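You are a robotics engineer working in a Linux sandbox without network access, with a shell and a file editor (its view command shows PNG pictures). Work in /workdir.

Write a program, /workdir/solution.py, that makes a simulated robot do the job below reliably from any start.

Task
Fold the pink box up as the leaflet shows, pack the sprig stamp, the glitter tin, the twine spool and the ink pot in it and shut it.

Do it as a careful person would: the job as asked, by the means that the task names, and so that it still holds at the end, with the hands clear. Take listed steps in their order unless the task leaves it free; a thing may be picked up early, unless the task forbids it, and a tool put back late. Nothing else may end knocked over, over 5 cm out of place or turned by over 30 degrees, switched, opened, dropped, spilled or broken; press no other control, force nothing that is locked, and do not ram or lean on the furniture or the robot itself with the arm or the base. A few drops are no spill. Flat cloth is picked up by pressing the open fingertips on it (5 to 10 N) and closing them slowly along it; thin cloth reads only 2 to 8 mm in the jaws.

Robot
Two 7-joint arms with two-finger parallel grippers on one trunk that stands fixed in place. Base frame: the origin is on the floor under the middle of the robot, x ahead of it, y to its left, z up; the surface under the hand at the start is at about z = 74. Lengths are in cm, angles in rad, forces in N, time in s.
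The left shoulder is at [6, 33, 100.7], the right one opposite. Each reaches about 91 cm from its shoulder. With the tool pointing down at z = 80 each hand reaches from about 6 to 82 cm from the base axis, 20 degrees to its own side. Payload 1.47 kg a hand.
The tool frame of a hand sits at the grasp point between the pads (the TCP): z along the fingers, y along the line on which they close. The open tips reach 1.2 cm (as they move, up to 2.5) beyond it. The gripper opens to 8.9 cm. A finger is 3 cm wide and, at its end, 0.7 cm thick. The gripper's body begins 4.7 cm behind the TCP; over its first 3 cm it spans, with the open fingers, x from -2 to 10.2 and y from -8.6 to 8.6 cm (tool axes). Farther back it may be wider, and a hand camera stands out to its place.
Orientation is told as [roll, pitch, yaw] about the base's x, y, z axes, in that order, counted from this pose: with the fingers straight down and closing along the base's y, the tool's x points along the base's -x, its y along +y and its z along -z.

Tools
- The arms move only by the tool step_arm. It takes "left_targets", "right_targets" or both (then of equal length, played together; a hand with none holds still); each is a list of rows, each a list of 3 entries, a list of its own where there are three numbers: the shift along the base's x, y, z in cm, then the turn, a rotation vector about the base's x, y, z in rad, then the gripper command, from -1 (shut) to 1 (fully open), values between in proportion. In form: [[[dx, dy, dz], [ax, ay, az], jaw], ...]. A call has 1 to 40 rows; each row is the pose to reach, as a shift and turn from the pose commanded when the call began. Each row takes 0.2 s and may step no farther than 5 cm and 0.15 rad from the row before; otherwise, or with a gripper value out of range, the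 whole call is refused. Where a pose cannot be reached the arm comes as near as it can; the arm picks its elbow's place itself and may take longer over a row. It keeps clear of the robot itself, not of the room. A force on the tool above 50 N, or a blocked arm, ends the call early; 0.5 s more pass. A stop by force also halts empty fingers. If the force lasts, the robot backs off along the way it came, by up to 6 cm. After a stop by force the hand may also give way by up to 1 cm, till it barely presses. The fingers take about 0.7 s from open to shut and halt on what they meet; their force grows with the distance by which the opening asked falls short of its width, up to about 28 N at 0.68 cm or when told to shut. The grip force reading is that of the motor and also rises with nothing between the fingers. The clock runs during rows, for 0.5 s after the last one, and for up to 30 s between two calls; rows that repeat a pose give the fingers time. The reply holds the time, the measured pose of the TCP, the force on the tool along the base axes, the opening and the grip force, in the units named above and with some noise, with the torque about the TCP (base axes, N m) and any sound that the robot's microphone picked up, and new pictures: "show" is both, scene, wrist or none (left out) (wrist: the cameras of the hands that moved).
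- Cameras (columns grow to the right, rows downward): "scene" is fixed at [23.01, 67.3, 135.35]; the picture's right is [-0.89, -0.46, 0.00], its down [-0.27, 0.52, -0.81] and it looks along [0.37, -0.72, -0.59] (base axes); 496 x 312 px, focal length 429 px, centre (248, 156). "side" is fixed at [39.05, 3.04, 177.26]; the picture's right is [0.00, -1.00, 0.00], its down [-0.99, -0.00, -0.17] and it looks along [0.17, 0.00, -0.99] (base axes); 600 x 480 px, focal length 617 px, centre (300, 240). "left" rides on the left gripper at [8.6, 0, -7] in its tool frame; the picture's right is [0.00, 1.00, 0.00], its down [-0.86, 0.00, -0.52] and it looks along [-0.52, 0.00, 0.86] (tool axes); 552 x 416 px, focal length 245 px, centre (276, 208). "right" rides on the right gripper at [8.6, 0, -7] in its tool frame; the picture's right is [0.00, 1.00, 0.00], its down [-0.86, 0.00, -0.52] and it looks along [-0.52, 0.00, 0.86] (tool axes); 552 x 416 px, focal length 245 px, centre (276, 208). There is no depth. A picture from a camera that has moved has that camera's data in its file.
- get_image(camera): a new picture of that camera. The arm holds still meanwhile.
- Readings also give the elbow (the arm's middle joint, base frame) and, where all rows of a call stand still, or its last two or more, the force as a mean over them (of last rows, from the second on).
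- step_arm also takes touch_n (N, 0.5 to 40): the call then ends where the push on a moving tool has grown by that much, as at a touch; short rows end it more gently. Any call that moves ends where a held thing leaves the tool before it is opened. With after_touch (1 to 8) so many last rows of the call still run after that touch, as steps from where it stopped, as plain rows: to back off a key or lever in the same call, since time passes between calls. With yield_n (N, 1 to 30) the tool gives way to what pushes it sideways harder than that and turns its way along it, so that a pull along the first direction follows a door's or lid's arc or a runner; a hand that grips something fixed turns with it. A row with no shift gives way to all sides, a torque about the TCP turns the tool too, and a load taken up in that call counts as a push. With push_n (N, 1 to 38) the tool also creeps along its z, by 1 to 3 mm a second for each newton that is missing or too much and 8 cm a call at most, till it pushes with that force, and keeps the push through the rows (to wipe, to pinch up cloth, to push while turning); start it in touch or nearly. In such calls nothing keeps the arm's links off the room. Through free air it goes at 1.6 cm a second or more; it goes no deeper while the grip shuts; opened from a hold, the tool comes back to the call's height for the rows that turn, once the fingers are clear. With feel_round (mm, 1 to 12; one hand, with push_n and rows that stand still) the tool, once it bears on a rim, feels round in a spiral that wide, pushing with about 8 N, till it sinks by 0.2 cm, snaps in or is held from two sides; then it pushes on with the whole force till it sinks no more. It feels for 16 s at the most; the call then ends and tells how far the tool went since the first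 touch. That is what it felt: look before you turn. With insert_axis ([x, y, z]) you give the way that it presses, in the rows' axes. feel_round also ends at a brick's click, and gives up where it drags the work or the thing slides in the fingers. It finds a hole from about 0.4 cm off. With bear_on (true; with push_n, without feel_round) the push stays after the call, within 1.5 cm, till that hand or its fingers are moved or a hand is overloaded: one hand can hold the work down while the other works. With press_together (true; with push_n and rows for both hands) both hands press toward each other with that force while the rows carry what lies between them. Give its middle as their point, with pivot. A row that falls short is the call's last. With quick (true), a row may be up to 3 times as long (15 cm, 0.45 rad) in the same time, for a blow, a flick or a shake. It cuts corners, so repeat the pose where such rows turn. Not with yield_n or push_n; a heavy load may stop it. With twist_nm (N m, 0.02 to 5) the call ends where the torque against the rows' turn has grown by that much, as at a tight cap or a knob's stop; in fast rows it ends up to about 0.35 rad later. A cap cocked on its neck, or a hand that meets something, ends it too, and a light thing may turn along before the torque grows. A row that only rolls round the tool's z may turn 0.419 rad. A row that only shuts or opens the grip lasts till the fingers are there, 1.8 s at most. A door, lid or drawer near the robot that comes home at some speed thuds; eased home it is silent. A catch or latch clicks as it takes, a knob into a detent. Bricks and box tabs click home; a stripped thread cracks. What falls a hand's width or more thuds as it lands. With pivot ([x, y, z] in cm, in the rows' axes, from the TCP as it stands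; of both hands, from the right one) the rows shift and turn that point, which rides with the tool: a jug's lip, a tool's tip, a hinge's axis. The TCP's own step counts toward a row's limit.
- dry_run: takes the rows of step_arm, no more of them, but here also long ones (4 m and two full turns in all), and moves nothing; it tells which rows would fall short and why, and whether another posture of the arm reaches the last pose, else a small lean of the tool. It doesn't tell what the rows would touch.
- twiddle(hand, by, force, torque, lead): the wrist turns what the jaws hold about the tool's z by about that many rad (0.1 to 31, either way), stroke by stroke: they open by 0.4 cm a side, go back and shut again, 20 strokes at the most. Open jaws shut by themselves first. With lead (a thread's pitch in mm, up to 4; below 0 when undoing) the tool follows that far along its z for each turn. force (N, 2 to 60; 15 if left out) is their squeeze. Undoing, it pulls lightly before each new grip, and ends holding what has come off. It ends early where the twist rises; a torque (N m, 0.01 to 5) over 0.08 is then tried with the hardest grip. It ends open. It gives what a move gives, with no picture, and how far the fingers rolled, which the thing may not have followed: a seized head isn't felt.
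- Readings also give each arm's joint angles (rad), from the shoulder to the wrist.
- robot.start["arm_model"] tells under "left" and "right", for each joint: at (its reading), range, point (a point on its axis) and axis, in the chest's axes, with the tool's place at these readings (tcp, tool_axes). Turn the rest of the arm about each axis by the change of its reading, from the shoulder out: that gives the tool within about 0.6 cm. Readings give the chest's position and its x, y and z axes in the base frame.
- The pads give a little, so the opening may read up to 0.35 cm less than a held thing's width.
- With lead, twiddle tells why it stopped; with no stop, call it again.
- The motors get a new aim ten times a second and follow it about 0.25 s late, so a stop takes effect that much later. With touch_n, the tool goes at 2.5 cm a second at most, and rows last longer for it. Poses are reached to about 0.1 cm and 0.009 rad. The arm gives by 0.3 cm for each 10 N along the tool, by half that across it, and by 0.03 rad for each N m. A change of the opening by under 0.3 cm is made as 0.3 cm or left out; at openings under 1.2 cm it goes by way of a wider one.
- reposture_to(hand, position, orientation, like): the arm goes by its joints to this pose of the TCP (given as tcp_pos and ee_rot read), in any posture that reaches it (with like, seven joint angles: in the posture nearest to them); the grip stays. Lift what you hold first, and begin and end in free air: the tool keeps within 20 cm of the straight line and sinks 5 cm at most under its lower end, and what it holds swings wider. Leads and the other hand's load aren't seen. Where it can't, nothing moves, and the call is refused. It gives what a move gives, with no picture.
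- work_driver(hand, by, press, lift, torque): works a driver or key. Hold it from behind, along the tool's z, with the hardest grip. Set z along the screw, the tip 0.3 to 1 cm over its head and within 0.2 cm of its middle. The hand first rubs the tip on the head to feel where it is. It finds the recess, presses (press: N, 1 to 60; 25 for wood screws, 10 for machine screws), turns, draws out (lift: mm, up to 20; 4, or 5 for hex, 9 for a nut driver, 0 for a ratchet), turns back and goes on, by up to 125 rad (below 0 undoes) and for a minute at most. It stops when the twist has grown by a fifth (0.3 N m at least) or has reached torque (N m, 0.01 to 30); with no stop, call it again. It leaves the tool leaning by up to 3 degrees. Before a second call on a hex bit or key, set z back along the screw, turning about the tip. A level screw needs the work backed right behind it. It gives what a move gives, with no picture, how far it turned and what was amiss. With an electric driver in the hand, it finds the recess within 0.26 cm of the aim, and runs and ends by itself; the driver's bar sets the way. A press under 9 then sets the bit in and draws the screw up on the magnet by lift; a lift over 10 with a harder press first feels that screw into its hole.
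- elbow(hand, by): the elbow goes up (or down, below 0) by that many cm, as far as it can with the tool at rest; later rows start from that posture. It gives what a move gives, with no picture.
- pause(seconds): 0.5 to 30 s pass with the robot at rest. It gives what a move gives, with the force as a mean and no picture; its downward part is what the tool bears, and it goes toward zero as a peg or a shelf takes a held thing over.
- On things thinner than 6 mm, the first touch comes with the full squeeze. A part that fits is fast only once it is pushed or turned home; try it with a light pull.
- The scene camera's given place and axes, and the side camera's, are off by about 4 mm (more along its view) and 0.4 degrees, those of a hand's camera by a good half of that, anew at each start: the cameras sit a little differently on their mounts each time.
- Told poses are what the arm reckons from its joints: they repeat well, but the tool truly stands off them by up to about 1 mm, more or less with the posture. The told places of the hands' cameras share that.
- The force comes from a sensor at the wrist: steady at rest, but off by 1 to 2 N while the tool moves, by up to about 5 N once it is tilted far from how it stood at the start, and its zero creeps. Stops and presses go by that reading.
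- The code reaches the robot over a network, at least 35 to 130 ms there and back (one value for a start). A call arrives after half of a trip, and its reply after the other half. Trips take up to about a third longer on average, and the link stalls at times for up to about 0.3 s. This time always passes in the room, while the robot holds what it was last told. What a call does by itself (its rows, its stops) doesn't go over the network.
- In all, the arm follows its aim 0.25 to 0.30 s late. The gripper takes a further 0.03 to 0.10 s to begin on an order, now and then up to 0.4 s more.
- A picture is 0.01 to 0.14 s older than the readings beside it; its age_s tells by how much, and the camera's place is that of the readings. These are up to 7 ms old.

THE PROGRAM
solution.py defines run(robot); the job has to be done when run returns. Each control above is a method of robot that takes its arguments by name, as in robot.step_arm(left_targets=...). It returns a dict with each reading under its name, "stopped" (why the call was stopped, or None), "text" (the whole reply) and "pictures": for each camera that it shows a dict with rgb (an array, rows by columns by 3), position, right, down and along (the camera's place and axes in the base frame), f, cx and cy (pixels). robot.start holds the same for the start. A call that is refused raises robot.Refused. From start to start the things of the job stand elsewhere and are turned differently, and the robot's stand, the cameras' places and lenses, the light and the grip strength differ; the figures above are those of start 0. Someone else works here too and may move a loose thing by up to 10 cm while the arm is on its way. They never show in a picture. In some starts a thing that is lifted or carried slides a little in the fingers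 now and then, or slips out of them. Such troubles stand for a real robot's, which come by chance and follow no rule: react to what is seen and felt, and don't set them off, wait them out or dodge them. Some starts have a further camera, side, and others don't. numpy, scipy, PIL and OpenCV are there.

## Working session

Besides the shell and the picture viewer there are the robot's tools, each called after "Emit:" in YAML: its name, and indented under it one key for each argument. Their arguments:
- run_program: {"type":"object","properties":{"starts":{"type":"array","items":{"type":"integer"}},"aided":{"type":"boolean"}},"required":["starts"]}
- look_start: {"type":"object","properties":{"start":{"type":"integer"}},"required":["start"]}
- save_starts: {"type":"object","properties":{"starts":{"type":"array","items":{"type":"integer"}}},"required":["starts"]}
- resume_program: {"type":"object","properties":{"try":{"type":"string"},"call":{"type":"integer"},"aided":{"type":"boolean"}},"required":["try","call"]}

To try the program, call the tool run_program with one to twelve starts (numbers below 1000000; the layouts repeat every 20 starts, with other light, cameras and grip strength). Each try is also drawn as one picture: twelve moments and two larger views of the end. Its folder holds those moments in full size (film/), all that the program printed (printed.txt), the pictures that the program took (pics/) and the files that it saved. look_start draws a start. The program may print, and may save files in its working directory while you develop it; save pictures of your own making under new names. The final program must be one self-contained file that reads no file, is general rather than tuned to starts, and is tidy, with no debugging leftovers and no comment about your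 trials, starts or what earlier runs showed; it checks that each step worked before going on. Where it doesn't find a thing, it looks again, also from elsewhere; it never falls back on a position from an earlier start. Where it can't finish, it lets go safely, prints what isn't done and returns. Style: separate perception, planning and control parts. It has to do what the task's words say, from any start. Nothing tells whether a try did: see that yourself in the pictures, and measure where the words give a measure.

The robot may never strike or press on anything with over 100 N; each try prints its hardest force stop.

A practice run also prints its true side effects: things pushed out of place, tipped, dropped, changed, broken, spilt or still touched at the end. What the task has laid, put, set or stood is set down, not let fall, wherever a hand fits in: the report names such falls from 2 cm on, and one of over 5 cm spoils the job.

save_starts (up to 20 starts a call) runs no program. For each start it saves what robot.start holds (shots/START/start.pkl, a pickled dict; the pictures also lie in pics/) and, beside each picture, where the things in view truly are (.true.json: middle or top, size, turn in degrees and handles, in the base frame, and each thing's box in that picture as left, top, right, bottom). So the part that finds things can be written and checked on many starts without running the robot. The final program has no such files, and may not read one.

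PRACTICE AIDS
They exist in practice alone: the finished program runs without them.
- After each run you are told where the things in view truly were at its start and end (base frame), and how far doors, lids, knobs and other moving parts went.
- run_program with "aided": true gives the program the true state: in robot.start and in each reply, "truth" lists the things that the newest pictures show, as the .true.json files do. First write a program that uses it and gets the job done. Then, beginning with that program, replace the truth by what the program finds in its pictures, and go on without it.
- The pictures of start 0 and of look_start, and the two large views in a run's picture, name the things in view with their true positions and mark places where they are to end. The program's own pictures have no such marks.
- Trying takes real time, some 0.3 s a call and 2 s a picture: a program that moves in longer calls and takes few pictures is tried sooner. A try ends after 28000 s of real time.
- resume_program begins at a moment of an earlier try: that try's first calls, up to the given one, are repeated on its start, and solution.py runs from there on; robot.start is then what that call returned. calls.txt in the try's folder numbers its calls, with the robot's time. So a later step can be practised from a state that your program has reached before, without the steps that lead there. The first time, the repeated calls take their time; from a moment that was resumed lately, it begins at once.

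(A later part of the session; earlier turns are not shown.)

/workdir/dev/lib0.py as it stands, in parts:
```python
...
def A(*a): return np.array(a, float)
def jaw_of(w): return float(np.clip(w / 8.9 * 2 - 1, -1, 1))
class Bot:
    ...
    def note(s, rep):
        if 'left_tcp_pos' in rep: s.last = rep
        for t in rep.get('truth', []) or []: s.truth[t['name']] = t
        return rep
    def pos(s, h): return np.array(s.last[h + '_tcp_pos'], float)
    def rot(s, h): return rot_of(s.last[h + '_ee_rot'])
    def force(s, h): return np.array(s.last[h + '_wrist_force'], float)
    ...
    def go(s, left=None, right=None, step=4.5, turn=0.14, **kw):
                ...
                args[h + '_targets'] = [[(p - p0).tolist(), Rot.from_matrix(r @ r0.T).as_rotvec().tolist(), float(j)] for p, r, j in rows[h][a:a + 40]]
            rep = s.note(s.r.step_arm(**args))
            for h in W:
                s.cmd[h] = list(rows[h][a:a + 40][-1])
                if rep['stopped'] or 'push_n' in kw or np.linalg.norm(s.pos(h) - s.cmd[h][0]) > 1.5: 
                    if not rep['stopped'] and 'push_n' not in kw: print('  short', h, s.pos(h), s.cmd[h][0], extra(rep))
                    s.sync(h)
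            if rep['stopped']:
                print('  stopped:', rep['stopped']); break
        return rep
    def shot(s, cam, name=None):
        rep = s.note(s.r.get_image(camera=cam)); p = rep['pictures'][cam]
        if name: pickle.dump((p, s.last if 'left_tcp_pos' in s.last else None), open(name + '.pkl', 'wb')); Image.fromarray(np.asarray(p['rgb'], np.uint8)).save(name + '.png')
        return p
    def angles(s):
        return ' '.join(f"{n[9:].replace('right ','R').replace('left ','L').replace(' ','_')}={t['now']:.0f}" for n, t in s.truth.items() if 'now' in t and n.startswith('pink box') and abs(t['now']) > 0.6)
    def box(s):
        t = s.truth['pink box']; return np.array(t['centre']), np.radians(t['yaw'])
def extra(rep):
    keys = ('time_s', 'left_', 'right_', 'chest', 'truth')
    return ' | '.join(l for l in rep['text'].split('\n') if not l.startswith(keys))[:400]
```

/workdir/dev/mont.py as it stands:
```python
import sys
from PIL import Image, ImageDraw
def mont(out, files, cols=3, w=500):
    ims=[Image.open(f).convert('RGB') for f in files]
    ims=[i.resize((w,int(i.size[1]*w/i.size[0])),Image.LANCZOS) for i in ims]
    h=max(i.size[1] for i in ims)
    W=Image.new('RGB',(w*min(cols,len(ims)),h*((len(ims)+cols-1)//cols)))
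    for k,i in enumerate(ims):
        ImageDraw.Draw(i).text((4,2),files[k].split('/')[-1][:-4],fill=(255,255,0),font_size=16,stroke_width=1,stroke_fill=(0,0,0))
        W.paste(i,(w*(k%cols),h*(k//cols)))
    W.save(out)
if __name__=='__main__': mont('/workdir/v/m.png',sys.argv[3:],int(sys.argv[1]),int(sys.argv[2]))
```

View /workdir/v/m.png

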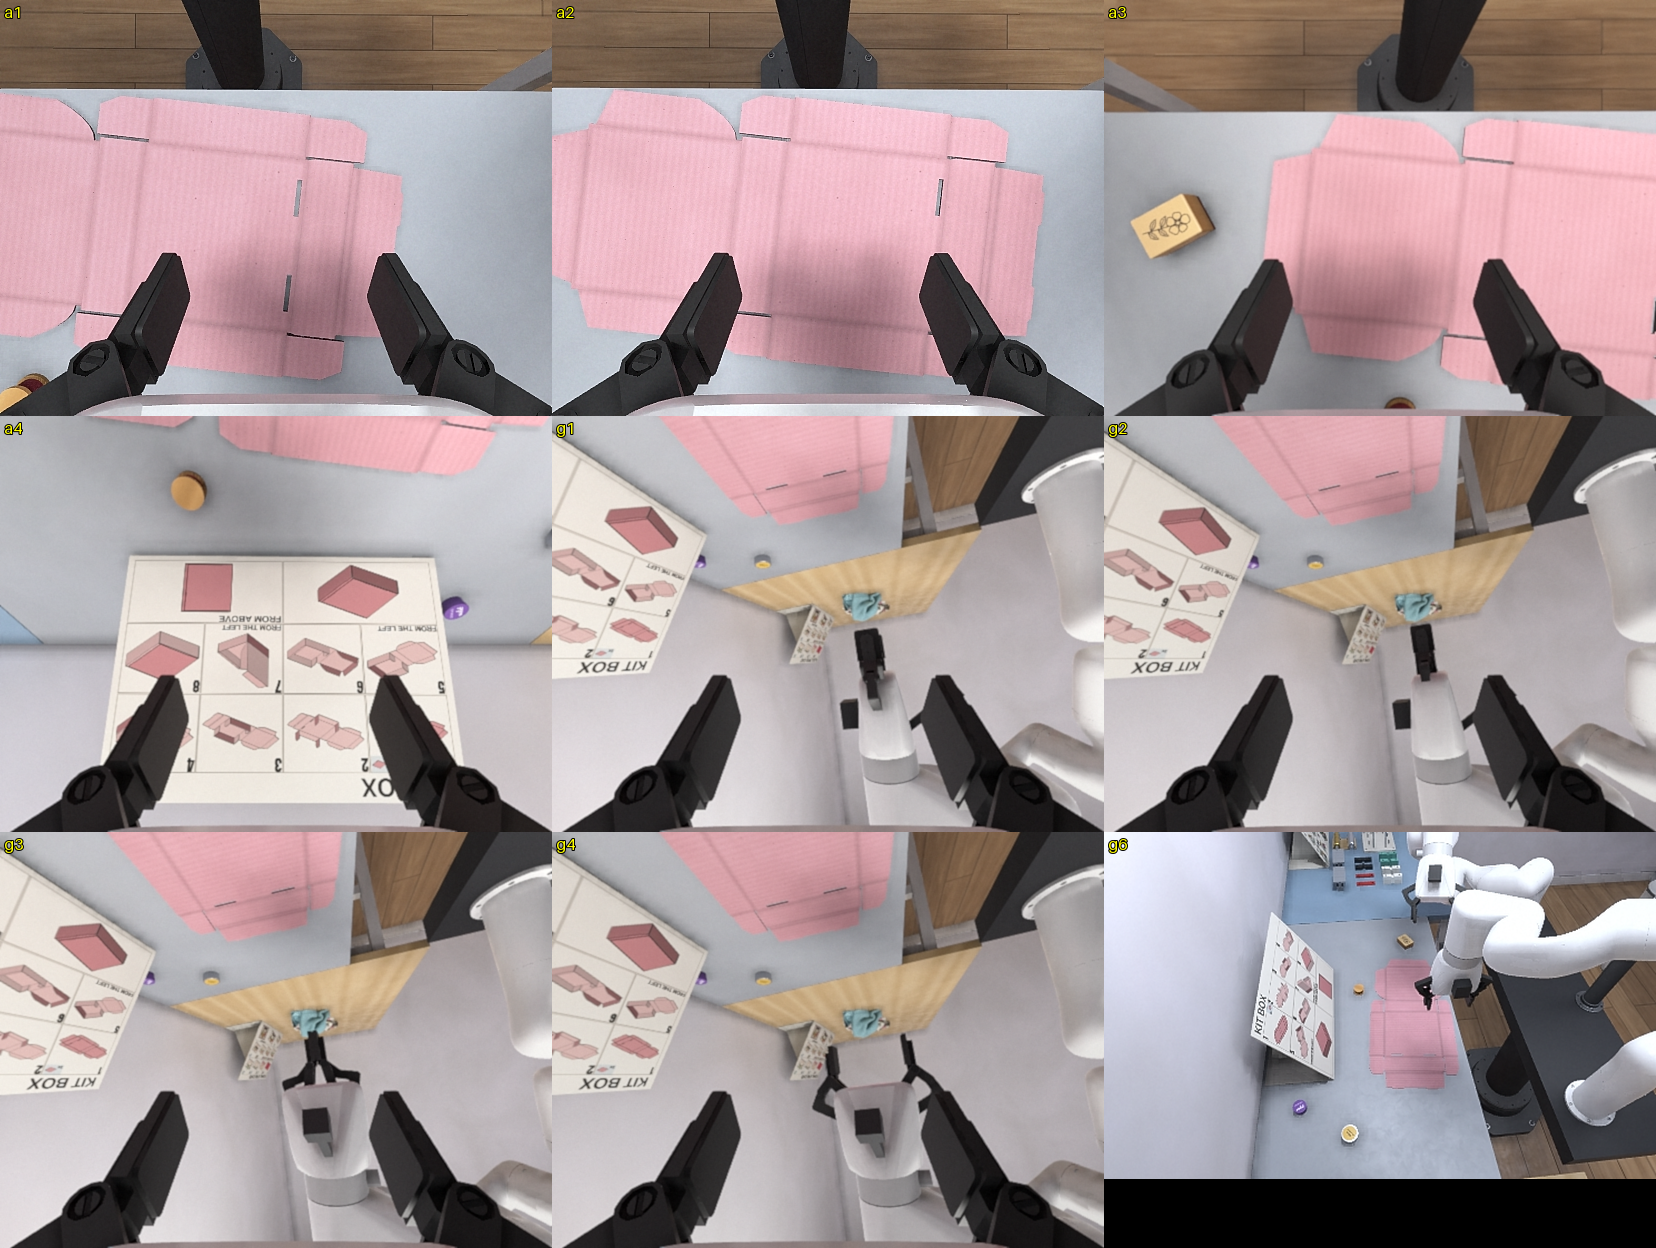

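```bash
cd /workdir; cat > dev/geo.py <<'E'
import json,glob,numpy as np,pickle,cv2
from PIL import Image,ImageDraw
np.set_printoptions(precision=2,suppress=True)
acc={}
for s in range(20):
    T={}
    for f in glob.glob(f'shots/{s}/pics/*.true.json'):
        for t in json.load(open(f))['things']: T[t['name']]=t
    c=np.array(T['pink box']['centre'][:2]); 
    far=[t for n,t in T.items() if n in('pink box lid','pink box lid flap','pink box inner wall','pink box wall top','pink box back wall','pink box front wall')]
    num=sum((np.array(t['pivot'][:2])-c)*((np.array(t['pivot'][:2])-c)@[-np.sin(np.radians(T['pink box']['yaw'])),np.cos(np.radians(T['pink box']['yaw']))]) for t in far)
    ey=num/np.linalg.norm(num); ex=np.array([ey[1],-ey[0]])
    if s==1: C1,EX,EY=c,ex,ey
    for n,t in T.items():
        if 'pivot' in t:
            acc.setdefault(n,[]).append([(np.array(t[k][:2])-c)@e for k in('pivot','centre') for e in(ex,ey)])
for n,v in sorted(acc.items()): print(n,len(v),np.mean(v,0))
def rect(p,c,ex,ey,u0,u1,v0,v1,s,z=74.25):
    V,U=np.meshgrid(np.arange(v0,v1,1/s),np.arange(u0,u1,1/s))
    P=np.stack([c[0]+U*ex[0]+V*ey[0],c[1]+U*ex[1]+V*ey[1],U*0+z],-1)-p['position']
    d=P@p['along']
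    return cv2.remap(np.asarray(p['rgb'],np.uint8),(p['cx']-.5+p['f']*(P@p['right'])/d).astype('f4'),(p['cy']-.5+p['f']*(P@p['down'])/d).astype('f4'),cv2.INTER_CUBIC)
s=30
a=rect(pickle.load(open('runs/002_start1/a1.pkl','rb'))[0],C1,EX,EY,-15,15,-20,11,s)
b=rect(pickle.load(open('runs/002_start1/a3.pkl','rb'))[0],C1,EX,EY,-15,15,11,33,s)
im=Image.fromarray(np.hstack([a,b])); d=ImageDraw.Draw(im)
for v in range(-20,33):
    for u in range(-15,15):
        x,y=(v+20)*s,(u+15)*s; r=2 if (u%5==0 and v%5==0) else 0.6; d.ellipse([x-r,y-r,x+r,y+r],fill=(0,0,255))
    if v%5==0: d.text(((v+20)*s+3,2),str(v),fill=(0,0,255),font_size=16)
for u in range(-15,15,5): d.text((2,(u+15)*s),str(u),fill=(0,0,255),font_size=16)
im.save('v/m.png')
E
python3 dev/geo.py
```

```text
pink box back wall 16 [-0.01  8.17 -0.   10.43]
pink box front wall 18 [ -0.02  -8.15  -0.   -10.41]
pink box inner wall 15 [ -0.01 -13.33  -0.02 -15.55]
pink box left back ear 13 [-10.99   7.83 -10.88  10.37]
pink box left front ear 9 [-10.98  -7.81 -10.92 -10.65]
pink box left lid wing 15 [-8.22 20.35 -9.93 20.62]
pink box left side 5 [ -8.65   0.01 -10.93   0.01]
pink box lid 20 [ 0.   12.67 -0.03 20.33]
pink box lid flap 17 [-0.01 27.97 -0.02 29.78]
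pink box right back ear 11 [10.97  7.84 10.89 10.37]
pink box right front ear 16 [ 10.96  -7.81  10.89 -10.68]
pink box right lid wing 14 [ 8.19 20.35  9.91 20.63]
pink box right side 14 [ 8.64  0.03 10.9   0.02]
pink box wall top 17 [ -0.01 -12.64   0.   -13.01]
```

View /workdir/v/m.png

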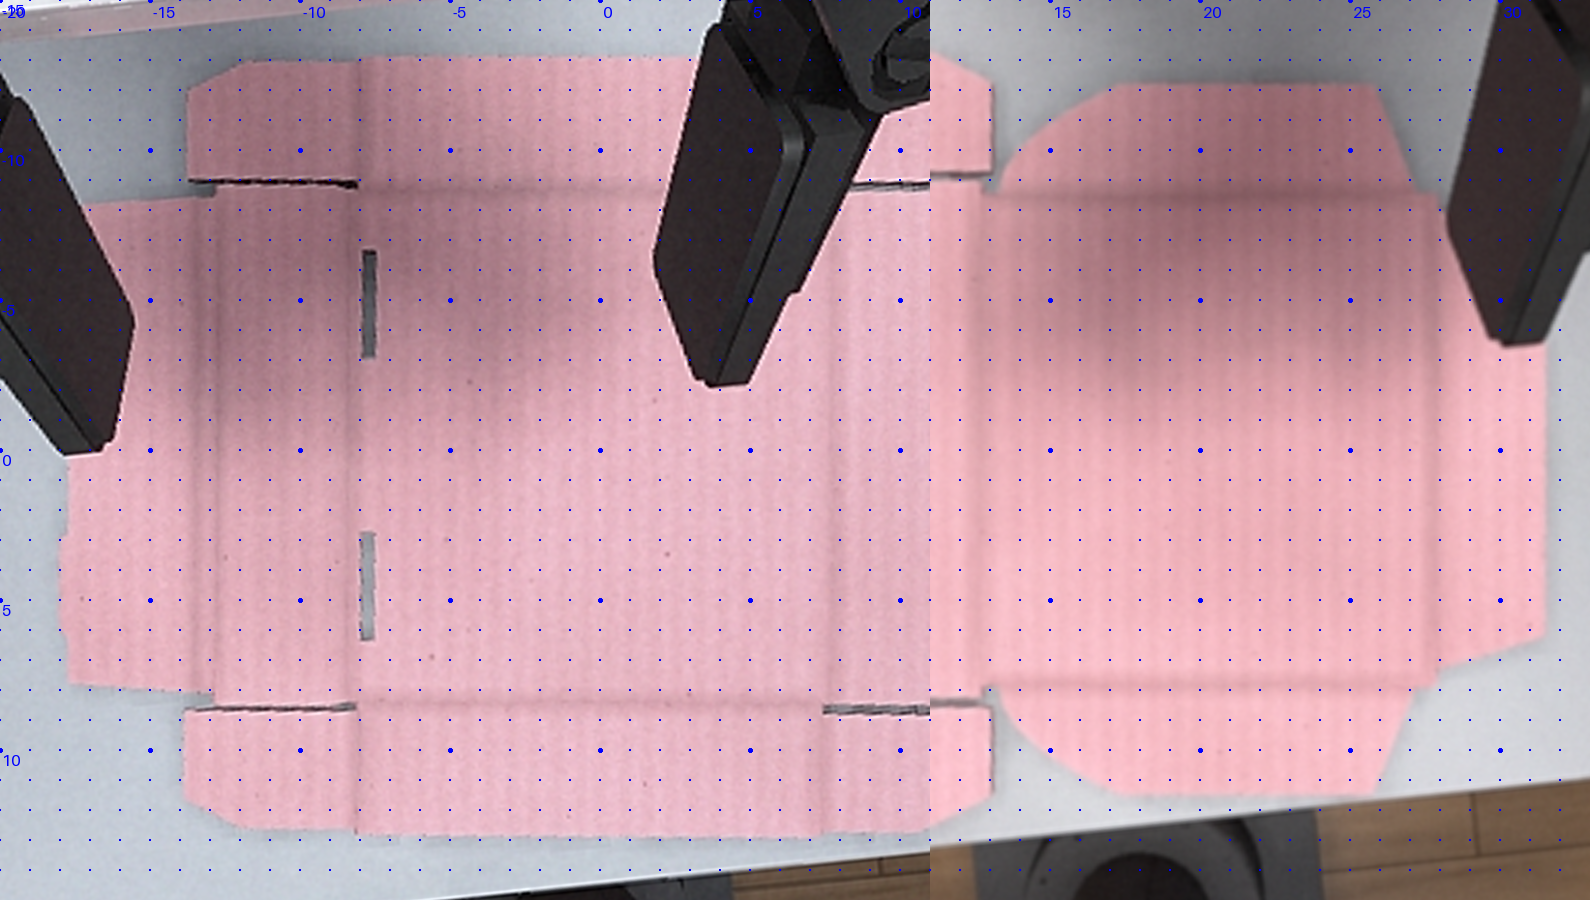

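```bash
cd /workdir
cat >> dev/lib0.py <<'E'
def reach(w): return 1.2 + np.sqrt(5.5 ** 2 - (w / 2 - 0.9) ** 2) - 4.204
def unit(v): v = np.array(v, float); return v / np.linalg.norm(v)
sin = lambda d: np.sin(np.radians(d)); cos = lambda d: np.cos(np.radians(d))
class Frame:
    def __init__(s, c, yaw):
        s.o = A(c[0], c[1], 74.0); ev = A(-np.sin(yaw), np.cos(yaw), 0); eu = A(ev[1], -ev[0], 0)
        if eu[0] < 0: eu = -eu
        s.M = np.stack([eu, ev, A(0, 0, 1)], 1)
        s.F, s.L = ('left', 'right') if ev[1] < 0 else ('right', 'left')
    def p(s, q): return s.o + s.M @ np.array(q, float)
    def inv(s, p): return s.M.T @ (p - s.o)
    def R(s, z, x):
        z = unit(s.M @ np.array(z, float)); x = s.M @ np.array(x, float); x = unit(x - z * (x @ z))
        return np.stack([x, np.cross(z, x), z], 1)
    def pose(s, tip, z, x, w=0.0, n=None):
        """tip: middle between the finger tips, or (with n) the pad edge of the finger whose pad faces n"""
        R = s.R(z, x); p = s.p(tip) - R[:, 2] * reach(w)
        if n is not None: p = p + R[:, 1] * np.sign(R[:, 1] @ (s.M @ np.array(n, float))) * w / 2
        return (p, R, jaw_of(w))
def frame_of(b):
    c, yaw = b.box(); ey = A(-np.sin(yaw), np.cos(yaw))
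    return Frame(c, yaw)
E
cat > dev/e2.py <<'E'
def run(robot):
    b = Bot(robot); f = frame_of(b); F, L = f.F, f.L
    def go(h, w, **k): return b.go(**{h: w}, **k)
    def tip(h, w=0, n=None):
        R = b.rot(h); p = b.pos(h) + R[:, 2] * reach(w)
        if n is not None: p = p - R[:, 1] * np.sign(R[:, 1] @ (f.M @ np.array(n, float))) * w / 2
        return f.inv(p)
    def st(t, w=8.89, n=(0, 1, 0)): print(t, 'tip', tip(F, w, n), 'F', f.M.T @ b.force(F), 'L', f.M.T @ b.force(L), extra(b.last))
    def look(): b.shot('side'); print('   ', b.angles(), b.truth['pink box']['centre'])
    X = (-1, 0, 0); DN = (0, 0, -1)
    zl = (0, -sin(25), -cos(25))
    go(L, f.pose((0, 4, 2), DN, X)); go(L, f.pose((0, 4, -1), DN, X), touch_n=3); b.note(robot.pause(seconds=0.5)); print('card', tip(L), b.force(L))
    go(L, [f.pose((0, 4, 2), DN, X), f.pose((0, 4, 1), zl, X)])
    go(L, f.pose((0, 4, -1), zl, X), touch_n=3); print('card', tip(L), b.force(L))
    go(L, [(None, None, None)] * 5, push_n=12, bear_on=True); print('hold', tip(L), b.force(L), extra(b.last))
    zf = (0, sin(6), -cos(6)); W = 8.89; n = (0, 1, 0); u = -10.6
    P = lambda v, z: f.pose((u, v, z), zf, X, W, n)
    go(F, [P(-14.2, 8), P(-14.2, 1)]); st('above')
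    go(F, P(-14.2, -0.5), touch_n=2, step=0.15); st('table'); b.note(robot.pause(seconds=0.5)); st('table')
    z0 = tip(F, W, n)[2] + 0.03
    go(F, P(-14.2, z0 + 0.03)); st('up')
    go(F, P(-12.8, z0 + 0.03), touch_n=2, step=0.15); st('edge'); b.note(robot.pause(seconds=0.5)); st('edge')
    v0 = tip(F, W, n)[1]
    b.shot(F, 'c0')
    for i, th in enumerate((2, 5, 10, 15, 20, 30)):
        go(F, [P(v0 + 0.05 + 5.7 * (1 - cos(th)), z0 + 5.7 * sin(th))] * 3); st(f'arc {th}')
        if th in (5, 15): look()
    b.shot(F, 'c1'); look()
    for v in (-12, -11, -10, -9, -8.0):
        go(F, [P(v, 3.0)] * 3); st(f'push')
    look(); b.shot(F, 'c2')
    go(F, [P(-13.6, 3.0)] * 3); look()
    for v in (-6.5, -5.0):
        go(F, [P(v, 3.0)] * 3, step=1.5); st('push'); look()
        go(F, [P(-13.6, 3.0)] * 3, step=1.5); look()
    b.note(robot.pause(seconds=20)); look(); b.shot(F, 'c3')
E
cat dev/lib0.py dev/e2.py > solution.py
```

```text
(no output)
```

Emit:
run_program:
  starts: [1]
  aided: true

```text
start 1: the program ran to its end; ended at 67 s after 43 calls; force stops 0; side effects: kit box is still touched; picture: runs/003_start1/film.png
truly, at the start (base frame, cm): pink box middle [50.2, 6.5, 74.1], turned 174.0 degrees; sprig stamp middle [46.7, -33.4, 75.1], turned 28.0 degrees; pink box inside top [50.2, 6.4, 74.3], turned 174.0 degrees; glitter tin middle [70.8, 35.1, 75.0], turned -50.0 degrees; twine spool middle [65.7, -11.8, 75.0], turned -30.0 degrees; ink pot middle [83.6, 27.0, 75.0], turned -155.0 degrees; pink box left lid wing middle [57.9, -15.0, 74.1], turned to 0.0 degrees (shut 90.0, open 0.0); pink box lid flap middle [47.1, -23.1, 74.1], turned to 0.0 degrees (shut 90.0, open 0.0); pink box lid middle [48.1, -13.7, 74.1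], turned to 0.0 degrees (shut 90.0, open 0.0); pink box right front ear middle [40.5, 18.3, 74.1], turned to -0.0 degrees (shut 90.0, open 0.0); pink box inner wall middle [51.9, 22.0, 74.1], turned to 0.0 degrees (shut 90.0, open 0.0); pink box left back ear middle [60.0, -4.9, 74.1], turned to 0.0 degrees (shut 90.0, open 0.0); pink box wall top middle [51.6, 19.5, 74.1], turned to -0.0 degrees (shut 90.0, open 0.0); pink box front wall middle [51.3, 16.9, 74.1], turned to -0.0 degrees (shut 90.0, open 0.0); pink box back wall middle [49.1, -3.8, 74.1], turned to -0.0 degrees (shut 90.0, open 0.0); pink box right lid wing middle [38.2, -12.9, 74.1], turned to 0.0 degrees (shut 90.0, open 0.0)
truly, at the end (base frame, cm): pink box middle [50.5, 7.1, 74.1], turned 174.0 degrees; pink box inside top [50.5, 6.9, 74.3], turned 174.0 degrees; glitter tin middle [70.8, 35.1, 75.0], turned -50.0 degrees; twine spool middle [65.7, -11.8, 75.0], turned -30.0 degrees; ink pot middle [83.6, 27.0, 75.0], turned -155.0 degrees; pink box right front ear middle [40.8, 18.9, 74.2], turned to -0.0 degrees (shut 90.0, open 0.0); pink box back wall middle [49.4, -3.3, 74.2], turned to 0.0 degrees (shut 90.0, open 0.0); pink box right side middle [39.6, 8.2, 74.1], turned to 0.0 degrees (shut 90.0, open 0.0); pink box front wall middle [51.6, 17.5, 74.2], turned to 0.0 degrees (shut 90.0, open 0.0); pink box right back ear middle [38.6, -2.1, 74.2], turned to 0.0 degrees (shut 90.0, open 0.0); pink box left back ear middle [60.2, -4.4, 74.2], turned to 0.0 degrees (shut 90.0, open 0.0); pink box left side middle [61.4, 5.9, 74.2], turned to 0.0 degrees (shut 90.0, open 0.0); pink box wall top middle [51.9, 20.0, 74.2], turned to -0.0 degrees (shut 90.0, open 0.0); pink box inner wall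 middle [52.1, 22.6, 74.2], turned to -0.0 degrees (shut 90.0, open 0.0); pink box lid middle [48.3, -13.1, 74.2], turned to -0.0 degrees (shut 90.0, open 0.0); pink box right lid wing middle [38.4, -12.4, 74.2], turned to 0.0 degrees (shut 90.0, open 0.0)
truly, parts that move: pink box left lid wing turns from 90 (shut) to 0 (open) degrees: 0 at the start, 0 to 0 on the way, 0 at the end; pink box lid flap turns from 90 (shut) to 0 (open) degrees: 0 at the start, 0 to 0 on the way, 0 at the end; pink box lid turns from 90 (shut) to 0 (open) degrees: 0 at the start, 0 to 0 on the way, -0 at the end; pink box right front ear turns from 90 (shut) to 0 (open) degrees: -0 at the start, -0 to -0 on the way, -0 at the end; pink box inner wall turns from 90 (shut) to 0 (open) degrees: 0 at the start, 0 to 0 on the way, -0 at the end; pink box left back ear turns from 90 (shut) to 0 (open) degrees: 0 at the start, 0 to 0 on the way, 0 at the end; pink box wall top turns from 90 (shut) to 0 (open) degrees: -0 at the start, -0 to -0 on the way, -0 at the end; pink box front wall turns from 90 (shut) to 0 (open) degrees: -0 at the start, -0 to -0 on the way, 0 at the end
manded pose now lies on the row's line, as far along as the tool got
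edge tip [-10.57 -14.15   0.3 ] F [ 0.09 -0.11  0.1 ] L [-1.11  2.83 11.4 ] left joints allow a turn about the tool's z of: [1.047, -5.934] | stopped in row 2 (left hand): the force on the tool changed by as much as was asked; the commanded pose now lies on the row's line, as far along as the tool got
edge tip [-10.58 -14.16   0.27] F [-0.11 -0.09  0.4 ] L [-0.9   2.91 11.3 ] 
arc 2 tip [-10.63 -14.16   0.5 ] F [-0.1   0.01  0.  ] L [-0.84  2.5  11.1 ] left joints allow a turn about the tool's z of: [0.873, -5.934]
arc 5 tip [-10.64 -14.12   0.77] F [0.01 0.1  0.1 ] L [-0.83  2.6  11.1 ] left joints allow a turn about the tool's z of: [0.873, -5.934]
     [50.5, 7.0, 74.1]
arc 10 tip [-10.62 -14.01   1.25] F [-0.09  0.11  0.  ] L [-0.75  2.39 11.  ] left joints allow a turn about the tool's z of: [0.873, -5.934]
arc 15 tip [-10.65 -13.96   1.72] F [ 0.2  -0.02  0.  ] L [-0.76  2.29 11.3 ] left joints allow a turn about the tool's z of: [0.873, -5.934]
     [50.5, 7.0, 74.1]
arc 20 tip [-10.66 -13.76   2.19] F [ 0.09 -0.11  0.1 ] L [-0.67  2.28 11.  ] left joints allow a turn about the tool's z of: [0.873, -5.934]
arc 30 tip [-10.69 -13.34   3.12] F [-0.22 -0.18  0.  ] L [-0.14  2.53 12.4 ] left joints allow a turn about the tool's z of: [1.047, -5.934]
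     [50.5, 7.0, 74.1]
push tip [-10.64 -12.     3.03] F [ 0.   0.  -0.1] L [-0.05  2.42 12.4 ] left joints allow a turn about the tool's z of: [1.047, -5.934]
push tip [-10.65 -11.03   2.97] F [-0.03 -0.3   0.  ] L [-0.08  2.12 12.4 ] left joints allow a turn about the tool's z of: [1.047, -5.934]
push tip [-10.63 -10.02   2.96] F [-0.12 -0.19  0.  ] L [-0.    1.91 12.2 ] left joints allow a turn about the tool's z of: [1.047, -5.934]
push tip [-10.66  -9.02   2.96] F [-0.02 -0.2  -0.1 ] L [-0.3   1.94 12.4 ] left joints allow a turn about the tool's z of: [1.047, -5.76]
push tip [-10.63  -8.01   3.01] F [-0.12 -0.19  0.1 ] L [-0.01  1.81 12.1 ] left joints allow a turn about the tool's z of: [1.047, -5.76]
     [50.5, 7.1, 74.1]
     [50.5, 7.1, 74.1]
push tip [-10.56  -6.5    2.98] F [ 0.3  -0.03 -0.1 ] L [ 0.09  1.8  12.3 ] left joints allow a turn about the tool's z of: [1.047, -5.76]
     [50.5, 7.1, 74.1]
     [50.5, 7.1, 74.1]
push tip [-10.61  -5.04   2.97] F [ 0.29 -0.13  0.  ] L [-0.21  1.83 12.4 ] left joints allow a turn about the tool's z of: [1.222, -5.585]
     [50.5, 7.1, 74.1]
     [50.5, 7.1, 74.1]
     [50.5, 7.1, 74.1]
```

```bash
cd /workdir; head -22 runs/003_start1/printed.txt | cut -c1-330;  python3 dev/mont.py 3 500 runs/003_start1/{c0,c1}.png runs/003_start1/film/04*
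```

```text
  stopped: stopped in row 1 (right hand): the force on the tool changed by as much as was asked; the commanded pose now lies on the row's line, as far along as the tool got
card [-0.03  4.    0.32] [0.1 0.2 0.1]
  stopped: stopped in row 1 (right hand): the force on the tool changed by as much as was asked; the commanded pose now lies on the row's line, as far along as the tool got
card [0.05 4.02 0.47] [0.  0.  1.8]
hold [0.17 3.72 0.38] [-1.3 -3.4 10. ] right joints allow a turn about the tool's z of: [6.283, -1.222]
above tip [-10.66 -14.13   0.97] F [0.31 0.07 0.3 ] L [-1.18  3.14 11.5 ] left joints allow a turn about the tool's z of: [0.873, -5.934]
  stopped: stopped in row 7 (left hand): the force on the tool changed by as much as was asked; the commanded pose now lies on the row's line, as far along as the tool got
table tip [-10.62 -14.17   0.24] F [0.04 0.4  0.6 ] L [-1.07  3.23 11.4 ] left joints allow a turn about the tool's z of: [0.873, -5.934] | stopped in row 7 (left hand): the force on the tool changed by as much as was asked; the commanded pose now lies on the row's line, as far along as the tool got
table tip [-10.62 -14.18   0.24] F [0.25 0.48 0.9 ] L [-1.    2.92 11.5 ] 
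up tip [-10.61 -14.31   0.25] F [0.02 0.2  0.1 ] L [-0.92  2.71 11.3 ] left joints allow a turn about the tool's z of: [0.873, -5.934]
  stopped: stopped in row 2 (left hand): the force on the tool changed by as much as was asked; the commanded pose now lies on the row's line, as far along as the tool got
edge tip [-10.57 -14.15   0.3 ] F [ 0.09 -0.11  0.1 ] L [-1.11  2.83 11.4 ] left joints allow a turn about the tool's z of: [1.047, -5.934] | stopped in row 2 (left hand): the force on the tool changed by as much as was asked; the commanded pose now lies on the row's line, as far along as the tool got
edge tip [-10.58 -14.16   0.27] F [-0.11 -0.09  0.4 ] L [-0.9   2.91 11.3 ] 
arc 2 tip [-10.63 -14.16   0.5 ] F [-0.1   0.01  0.  ] L [-0.84  2.5  11.1 ] left joints allow a turn about the tool's z of: [0.873, -5.934]
arc 5 tip [-10.64 -14.12   0.77] F [0.01 0.1  0.1 ] L [-0.83  2.6  11.1 ] left joints allow a turn about the tool's z of: [0.873, -5.934]
     [50.5, 7.0, 74.1]
arc 10 tip [-10.62 -14.01   1.25] F [-0.09  0.11  0.  ] L [-0.75  2.39 11.  ] left joints allow a turn about the tool's z of: [0.873, -5.934]
arc 15 tip [-10.65 -13.96   1.72] F [ 0.2  -0.02  0.  ] L [-0.76  2.29 11.3 ] left joints allow a turn about the tool's z of: [0.873, -5.934]
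     [50.5, 7.0, 74.1]
arc 20 tip [-10.66 -13.76   2.19] F [ 0.09 -0.11  0.1 ] L [-0.67  2.28 11.  ] left joints allow a turn about the tool's z of: [0.873, -5.934]
arc 30 tip [-10.69 -13.34   3.12] F [-0.22 -0.18  0.  ] L [-0.14  2.53 12.4 ] left joints allow a turn about the tool's z of: [1.047, -5.934]
     [50.5, 7.0, 74.1]
```

View /workdir/v/m.png

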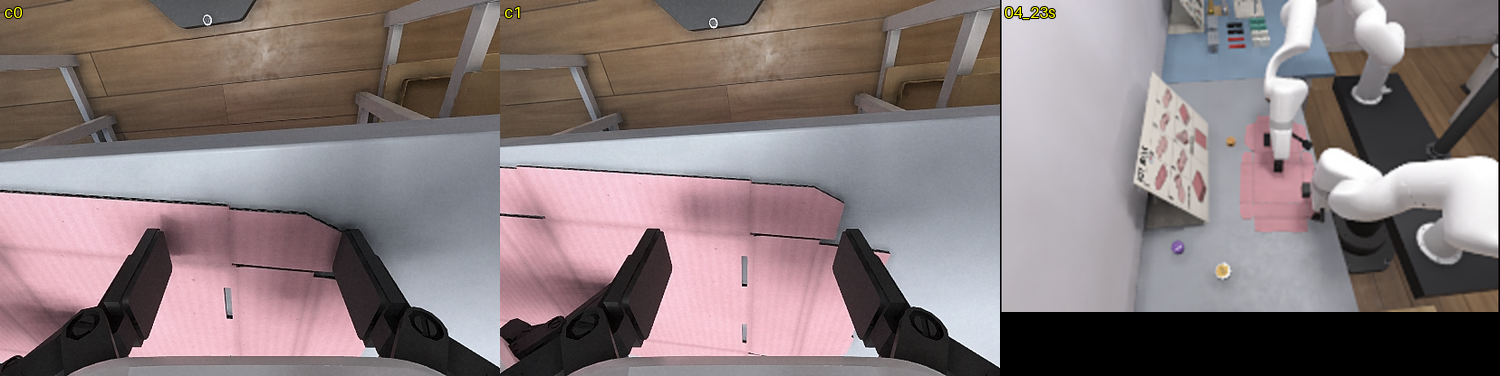

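```bash
cd /workdir; python3 - <<'E'
s=open('dev/lib0.py').read()
s=s.replace("""print('  stopped:', rep['stopped']); break""","""
                if 'as much as was asked' not in rep['stopped']: print('  stopped:', rep['stopped'][:200])
                break""")
s=s.replace("keys = ('time_s', 'left_', 'right_', 'chest', 'truth')","keys = ('time_s', 'left_', 'right_', 'chest', 'truth', 'left joints allow', 'right joints allow')")
s=s.replace("if not l.startswith(keys))[:400]","if not l.startswith(keys) and 'as much as was asked' not in l)[:300]")
s+='''
X = (-1, 0, 0); DN = (0, 0, -1)
class Lab:
    def __init__(s, robot, fr=None):
        s.b = Bot(robot); s.f = fr or frame_of(s.b); s.F, s.L = s.f.F, s.f.L; s.r = robot
    def go(s, h, w, **k): return s.b.go(**{h: w}, **k)
    def tip(s, h, n=None):
        w = s.b.last[h + '_opening']; R = s.b.rot(h); p = s.b.pos(h) + R[:, 2] * reach(w)
        if n is not None: p = p - R[:, 1] * np.sign(R[:, 1] @ (s.f.M @ np.array(n, float))) * w / 2
        return s.f.inv(p)
    def st(s, t, h, n=None):
        o = s.L if h == s.F else s.F
        print(t, 'tip', s.tip(h, n), 'f', np.round(s.f.M.T @ s.b.force(h), 1), 'other', np.round(s.f.M.T @ s.b.force(o), 1), extra(s.b.last))
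    def wait(s, t=0.5): s.b.note(s.r.pause(seconds=t))
    def look(s, cam='side', name=None):
        s.b.truth = {k: v for k, v in s.b.truth.items() if 'now' not in v}
        s.b.shot(cam, name); print('   ', s.b.angles(), '| box', np.round(s.f.inv(np.array(s.b.truth['pink box']['centre'])), 1), s.b.truth['pink box']['yaw'], s.b.truth['pink box']['tilt'])
    def shift(s, h, d, n=2, **k): return s.go(h, [(s.b.cmd[h][0] + s.f.M @ np.array(d, float), None, None)] * n, **k)
    def hold(s, h, u, v, z, x=X, w=0.0, press=0.3):
        s.go(h, [s.f.pose((u, v, 7), z, x, w), s.f.pose((u, v, 1.3), z, x, w)])
        s.go(h, s.f.pose((u, v, -1), z, x, w), touch_n=4, step=0.3); s.shift(h, (0, 0, -press), 3); s.st('hold', h)
'''
open('dev/lib0.py','w').write(s)
E
cat > dev/e2.py <<'E'
def run(robot):
    l = Lab(robot); b, f, F, L, go = l.b, l.f, l.F, l.L, l.go
    l.hold(L, 0, 4, (0, -sin(25), -cos(25)), press=0.2); l.look()
    zf = (0, sin(6), -cos(6)); W = 8.89; n = (0, 1, 0); u = -10.9
    st = lambda t: l.st(t, F, n)
    P = lambda v, z: f.pose((u, v, z), zf, X, W, n)
    go(F, [P(-14.4, 8), P(-14.4, 1)]); st('above')
    go(F, P(-14.4, -0.5), touch_n=4, step=0.2); st('table'); l.wait(); st('table')
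    z0 = l.tip(F, n)[2]
    for v in (-13.8, -13.6, -13.5, -13.4, -13.3):
        go(F, [P(v, z0)] * 3); st('edge')
        if abs((f.M.T @ b.force(F))[1]) > 4: break
    v0 = v
    for i, th in enumerate((1, 2, 4, 7, 10, 15, 20, 30)):
        go(F, [P(v0 + 5.7 * (1 - cos(th)), z0 + 5.7 * sin(th))] * 3); st(f'arc {th}')
        if th in (7,): l.look()
    l.look(F, 'c1')
    for v in (-12, -10, -8.0):
        go(F, [P(v, 3.0)] * 3); st(f'push')
    l.look(F, 'c2')
    go(F, [P(-13.6, 3.0)] * 3); l.look(F)
    for v in (-7, -6, -5.0, -3.5):
        go(F, [P(v, 3.0)] * 3, step=1.5); st('push'); l.look(F)
        go(F, [P(-12, 3.0)] * 3, step=1.5); l.look(F)
    l.wait(20); l.look(F, 'c3')
E
cat dev/lib0.py dev/e2.py > solution.py
```

```text
(no output)
```

Emit:
run_program:
  starts: [1]
  aided: true

```text
start 1: the program ran to its end; ended at 74 s after 46 calls; force stops 0; side effects: kit box is still touched; picture: runs/004_start1/film.png
truly, at the start (base frame, cm): pink box middle [50.2, 6.5, 74.1], turned 174.0 degrees; sprig stamp middle [46.7, -33.4, 75.1], turned 28.0 degrees; pink box inside top [50.2, 6.4, 74.3], turned 174.0 degrees; glitter tin middle [70.8, 35.1, 75.0], turned -50.0 degrees; twine spool middle [65.7, -11.8, 75.0], turned -30.0 degrees; ink pot middle [83.6, 27.0, 75.0], turned -155.0 degrees; pink box left lid wing middle [57.9, -15.0, 74.1], turned to 0.0 degrees (shut 90.0, open 0.0); pink box lid flap middle [47.1, -23.1, 74.1], turned to 0.0 degrees (shut 90.0, open 0.0); pink box lid middle [48.1, -13.7, 74.1], turned to 0.0 degrees (shut 90.0, open 0.0); pink box right front ear middle [40.5, 18.3, 74.1], turned to -0.0 degrees (shut 90.0, open 0.0); pink box inner wall middle [51.9, 22.0, 74.1], turned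 to 0.0 degrees (shut 90.0, open 0.0); pink box left back ear middle [60.0, -4.9, 74.1], turned to 0.0 degrees (shut 90.0, open 0.0); pink box wall top middle [51.6, 19.5, 74.1], turned to -0.0 degrees (shut 90.0, open 0.0); pink box front wall middle [51.3, 16.9, 74.1], turned to -0.0 degrees (shut 90.0, open 0.0); pink box back wall middle [49.1, -3.8, 74.1], turned to -0.0 degrees (shut 90.0, open 0.0); pink box right lid wing middle [38.2, -12.9, 74.1], turned to 0.0 degrees (shut 90.0, open 0.0)
truly, at the end (base frame, cm): pink box middle [50.4, 6.3, 74.1], turned 175.0 degrees; sprig stamp middle [46.7, -33.4, 75.1], turned 28.0 degrees; pink box inside top [50.4, 6.2, 74.3], turned 175.0 degrees; glitter tin middle [70.8, 35.1, 75.0], turned -50.0 degrees; twine spool middle [65.7, -11.8, 75.0], turned -30.0 degrees; ink pot middle [83.6, 27.0, 75.0], turned -155.0 degrees; pink box right front ear middle [40.6, 18.0, 74.2], turned to 0.9 degrees (shut 90.0, open 0.0); pink box back wall middle [49.5, -4.1, 74.1], turned to -0.0 degrees (shut 90.0, open 0.0); pink box right side middle [39.6, 7.3, 74.2], turned to 0.0 degrees (shut 90.0, open 0.0); pink box right back ear middle [38.6, -3.0, 74.2], turned to 0.0 degrees (shut 90.0, open 0.0); pink box front wall middle [51.4, 16.7, 74.2], turned to 0.0 degrees (shut 90.0, open 0.0); pink box left side middle [61.3, 5.3, 74.2], turned to 0.0 degrees (shut 90.0, open 0.0); pink box left back ear middle [60.3, -5.0, 74.2], turned to 0.0 degrees (shut 90.0, open 0.0); pink box wall top middle [51.6, 19.3, 74.2], turned to -0.0 degrees (shut 90.0, open 0.0); pink box inner wall middle [51.9, 21.8, 74.2], turned to -0.0 degrees (shut 90.0, open 0.0); pink box lid middle [48.6, -13.9, 74.1], turned to 0.0 degrees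 (shut 90.0, open 0.0)
truly, parts that move: pink box left lid wing turns from 90 (shut) to 0 (open) degrees: 0 at the start, 0 to 0 on the way, 0 at the end; pink box lid flap turns from 90 (shut) to 0 (open) degrees: 0 at the start, 0 to 0 on the way, 0 at the end; pink box lid turns from 90 (shut) to 0 (open) degrees: 0 at the start, 0 to 0 on the way, 0 at the end; pink box right front ear turns from 90 (shut) to 0 (open) degrees: -0 at the start, -0 to 0.9 on the way, 0.9 at the end; pink box inner wall turns from 90 (shut) to 0 (open) degrees: 0 at the start, 0 to 0 on the way, -0 at the end; pink box left back ear turns from 90 (shut) to 0 (open) degrees: 0 at the start, 0 to 0 on the way, 0 at the end; pink box wall top turns from 90 (shut) to 0 (open) degrees: -0 at the start, -0 to -0 on the way, -0 at the end; pink box front wall turns from 90 (shut) to 0 (open) degrees: -0 at the start, -0 to -0 on the way, 0 at the end
hold tip [-0.06  3.99  0.45] f [-0.8  1.2  4.2] other [ 0.2 -0.   0. ] 
     | box [ 0.1 -0.   0.1] 174.0 0
above tip [-10.9  -14.35   1.03] f [0.1 0.1 0.2] other [-1.4  1.8  5.1] 
table tip [-10.85 -14.4    0.07] f [0.3 0.1 0. ] other [-0.2  0.2  1.9] 
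table tip [-10.85 -14.4    0.07] f [0.4 0.3 0.7] other [-0.3  0.4  1.8] 
edge tip [-10.98 -13.77   0.09] f [ 0.2 -0.3  0.9] other [-0.2  0.2  1.8] 
edge tip [-11.02 -13.6    0.09] f [-0.8 -1.2  0.5] other [0.4 0.8 1.8] 
edge tip [-10.99 -13.47   0.09] f [-0.5 -0.6  0.4] other [0.1 0.7 2. ] 
edge tip [-10.98 -13.35   0.11] f [-0.1 -1.   0.8] other [-0.1  0.7  1.6] 
edge tip [-10.99 -13.27   0.07] f [-0.5 -1.2  0. ] other [-0.   0.7  1.9] 
arc 1 tip [-10.99 -13.27   0.07] f [-0.6 -0.9  0.1] other [0.2 0.7 1.9] 
arc 2 tip [-10.98 -13.28   0.17] f [ 0.2 -0.1  0.1] other [-0.1  0.7  1.8] 
arc 4 tip [-10.98 -13.27   0.39] f [-0.1  0.   0.1] other [-0.1  0.3  1.7] 
arc 7 tip [-11.   -13.26   0.72] f [0.  0.  0.1] other [-0.4  0.4  1.7] 
    Rfront_ear=1 | box [0.1 0.3 0.1] 175.0 0
arc 10 tip [-10.97 -13.16   1.03] f [0. 0. 0.] other [-0.5  0.3  2.1] 
arc 15 tip [-10.95 -13.07   1.51] f [-0.1 -0.1  0.1] other [-0.4  0.2  1.9] 
arc 20 tip [-10.97 -12.93   1.99] f [ 0.2 -0.1  0. ] other [-0.1  0.4  1.6] 
arc 30 tip [-10.98 -12.48   2.86] f [ 0.1 -0.  -0.1] other [-0.2  0.3  1.8] 
    Rfront_ear=1 | box [0.1 0.3 0.1] 175.0 0
push tip [-10.96 -11.95   2.98] f [ 0.1 -0.3 -0.1] other [-0.2  0.2  2. ] 
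push tip [-10.98 -10.     2.95] f [-0.  -0.1  0. ] other [-0.1  0.5  1.7] 
push tip [-10.97  -7.95   2.93] f [ 0.1 -0.1  0. ] other [-0.3  0.2  1.8] 
    Rfront_ear=1 | box [0.1 0.3 0.1] 175.0 0
    Rfront_ear=1 | box [0.1 0.3 0.1] 175.0 0
push tip [-10.95  -6.99   2.93] f [ 0.1 -0.2  0.1] other [-0.4  0.1  1.8] 
    Rfront_ear=1 | box [0.1 0.3 0.1] 175.0 0
    Rfront_ear=1 | box [0.1 0.2 0.1] 175.0 0
push tip [-10.96  -5.96   2.94] f [ 0.3 -0.  -0.1] other [-0.2  0.   1.6] 
    Rfront_ear=1 | box [0.2 0.2 0.1] 175.0 0
    Rfront_ear=1 | box [0.2 0.2 0.1] 175.0 0
push tip [-10.92  -4.98   2.96] f [ 0.2 -0.1  0.1] other [-0.4  0.1  1.5] 
    Rfront_ear=1 | box [0.2 0.2 0.1] 175.0 0
    Rfront_ear=1 | box [0.2 0.2 0.1] 175.0 0
push tip [-10.92  -3.63   2.83] f [ 0.3 -4.7 -0.8] other [0.  4.9 3.1] 
    Rfront_ear=1 | box [0.2 0.3 0.1] 175.0 0
    Rfront_ear=1 | box [0.2 0.2 0.1] 175.0 0
    Rfront_ear=1 | box [0.2 0.2 0.1] 175.0 0
```

```bash
cd /workdir; head -22 $(ls -d runs/* | tail -1)/printed.txt | cut -c1-230
```

```text
hold tip [-0.06  3.99  0.45] f [-0.8  1.2  4.2] other [ 0.2 -0.   0. ] 
     | box [ 0.1 -0.   0.1] 174.0 0
above tip [-10.9  -14.35   1.03] f [0.1 0.1 0.2] other [-1.4  1.8  5.1] 
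table tip [-10.85 -14.4    0.07] f [0.3 0.1 0. ] other [-0.2  0.2  1.9] 
table tip [-10.85 -14.4    0.07] f [0.4 0.3 0.7] other [-0.3  0.4  1.8] 
edge tip [-10.98 -13.77   0.09] f [ 0.2 -0.3  0.9] other [-0.2  0.2  1.8] 
edge tip [-11.02 -13.6    0.09] f [-0.8 -1.2  0.5] other [0.4 0.8 1.8] 
edge tip [-10.99 -13.47   0.09] f [-0.5 -0.6  0.4] other [0.1 0.7 2. ] 
edge tip [-10.98 -13.35   0.11] f [-0.1 -1.   0.8] other [-0.1  0.7  1.6] 
edge tip [-10.99 -13.27   0.07] f [-0.5 -1.2  0. ] other [-0.   0.7  1.9] 
arc 1 tip [-10.99 -13.27   0.07] f [-0.6 -0.9  0.1] other [0.2 0.7 1.9] 
arc 2 tip [-10.98 -13.28   0.17] f [ 0.2 -0.1  0.1] other [-0.1  0.7  1.8] 
arc 4 tip [-10.98 -13.27   0.39] f [-0.1  0.   0.1] other [-0.1  0.3  1.7] 
arc 7 tip [-11.   -13.26   0.72] f [0.  0.  0.1] other [-0.4  0.4  1.7] 
    Rfront_ear=1 | box [0.1 0.3 0.1] 175.0 0
arc 10 tip [-10.97 -13.16   1.03] f [0. 0. 0.] other [-0.5  0.3  2.1] 
arc 15 tip [-10.95 -13.07   1.51] f [-0.1 -0.1  0.1] other [-0.4  0.2  1.9] 
arc 20 tip [-10.97 -12.93   1.99] f [ 0.2 -0.1  0. ] other [-0.1  0.4  1.6] 
arc 30 tip [-10.98 -12.48   2.86] f [ 0.1 -0.  -0.1] other [-0.2  0.3  1.8] 
    Rfront_ear=1 | box [0.1 0.3 0.1] 175.0 0
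push tip [-10.96 -11.95   2.98] f [ 0.1 -0.3 -0.1] other [-0.2  0.2  2. ] 
push tip [-10.98 -10.     2.95] f [-0.  -0.1  0. ] other [-0.1  0.5  1.7] 
```

```bash
cd /workdir; cat > dev/e2.py <<'E'
def run(robot):
    l = Lab(robot); b, f, F, L, go = l.b, l.f, l.F, l.L, l.go
    zf = (0, sin(6), -cos(6)); W = 8.89; n = (0, 1, 0); u = -10.9
    st = lambda t: l.st(t, F, n)
    P = lambda v, z: f.pose((u, v, z), zf, X, W, n)
    go(F, [P(-14.4, 8), P(-14.4, 1), P(-14.4, 0.1)]); st('above')
    zl = (0, -sin(25), -cos(25))
    go(L, [f.pose((2, 6, 6), zl, X), f.pose((2, 6, 1), zl, X)])
    for z in (0.4, 0.1, -0.2): go(L, [f.pose((2, 6, z), zl, X)] * 3); l.st('hold', L)
    z0 = 0.05
    for v in (-13.8, -13.6, -13.4, -13.3):
        go(F, [P(v, z0)] * 3); st('edge')
        if abs((f.M.T @ b.force(F))[1]) > 4: break
    v0 = v
    for i, th in enumerate((2, 4, 7, 10, 15, 20, 30)):
        go(F, [P(v0 + 5.7 * (1 - cos(th)) + 0.1, z0 + 5.7 * sin(th))] * 3); st(f'arc {th}')
        if th in (7,): l.look()
    l.look(F, 'c1')
    for v in (-12, -10, -8.0):
        go(F, [P(v, 3.0)] * 3); st(f'push')
    l.look(F, 'c2')
    go(F, [P(-13.6, 3.0)] * 3); l.look(F)
    for v in (-7, -6, -5.0, -3.5):
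        go(F, [P(v, 3.0)] * 3, step=1.5); st('push'); l.look(F)
        go(F, [P(-12, 3.0)] * 3, step=1.5); l.look(F)
    l.wait(20); l.look(F, 'c3')
E
cat dev/lib0.py dev/e2.py > solution.py
```

```text
(no output)
```

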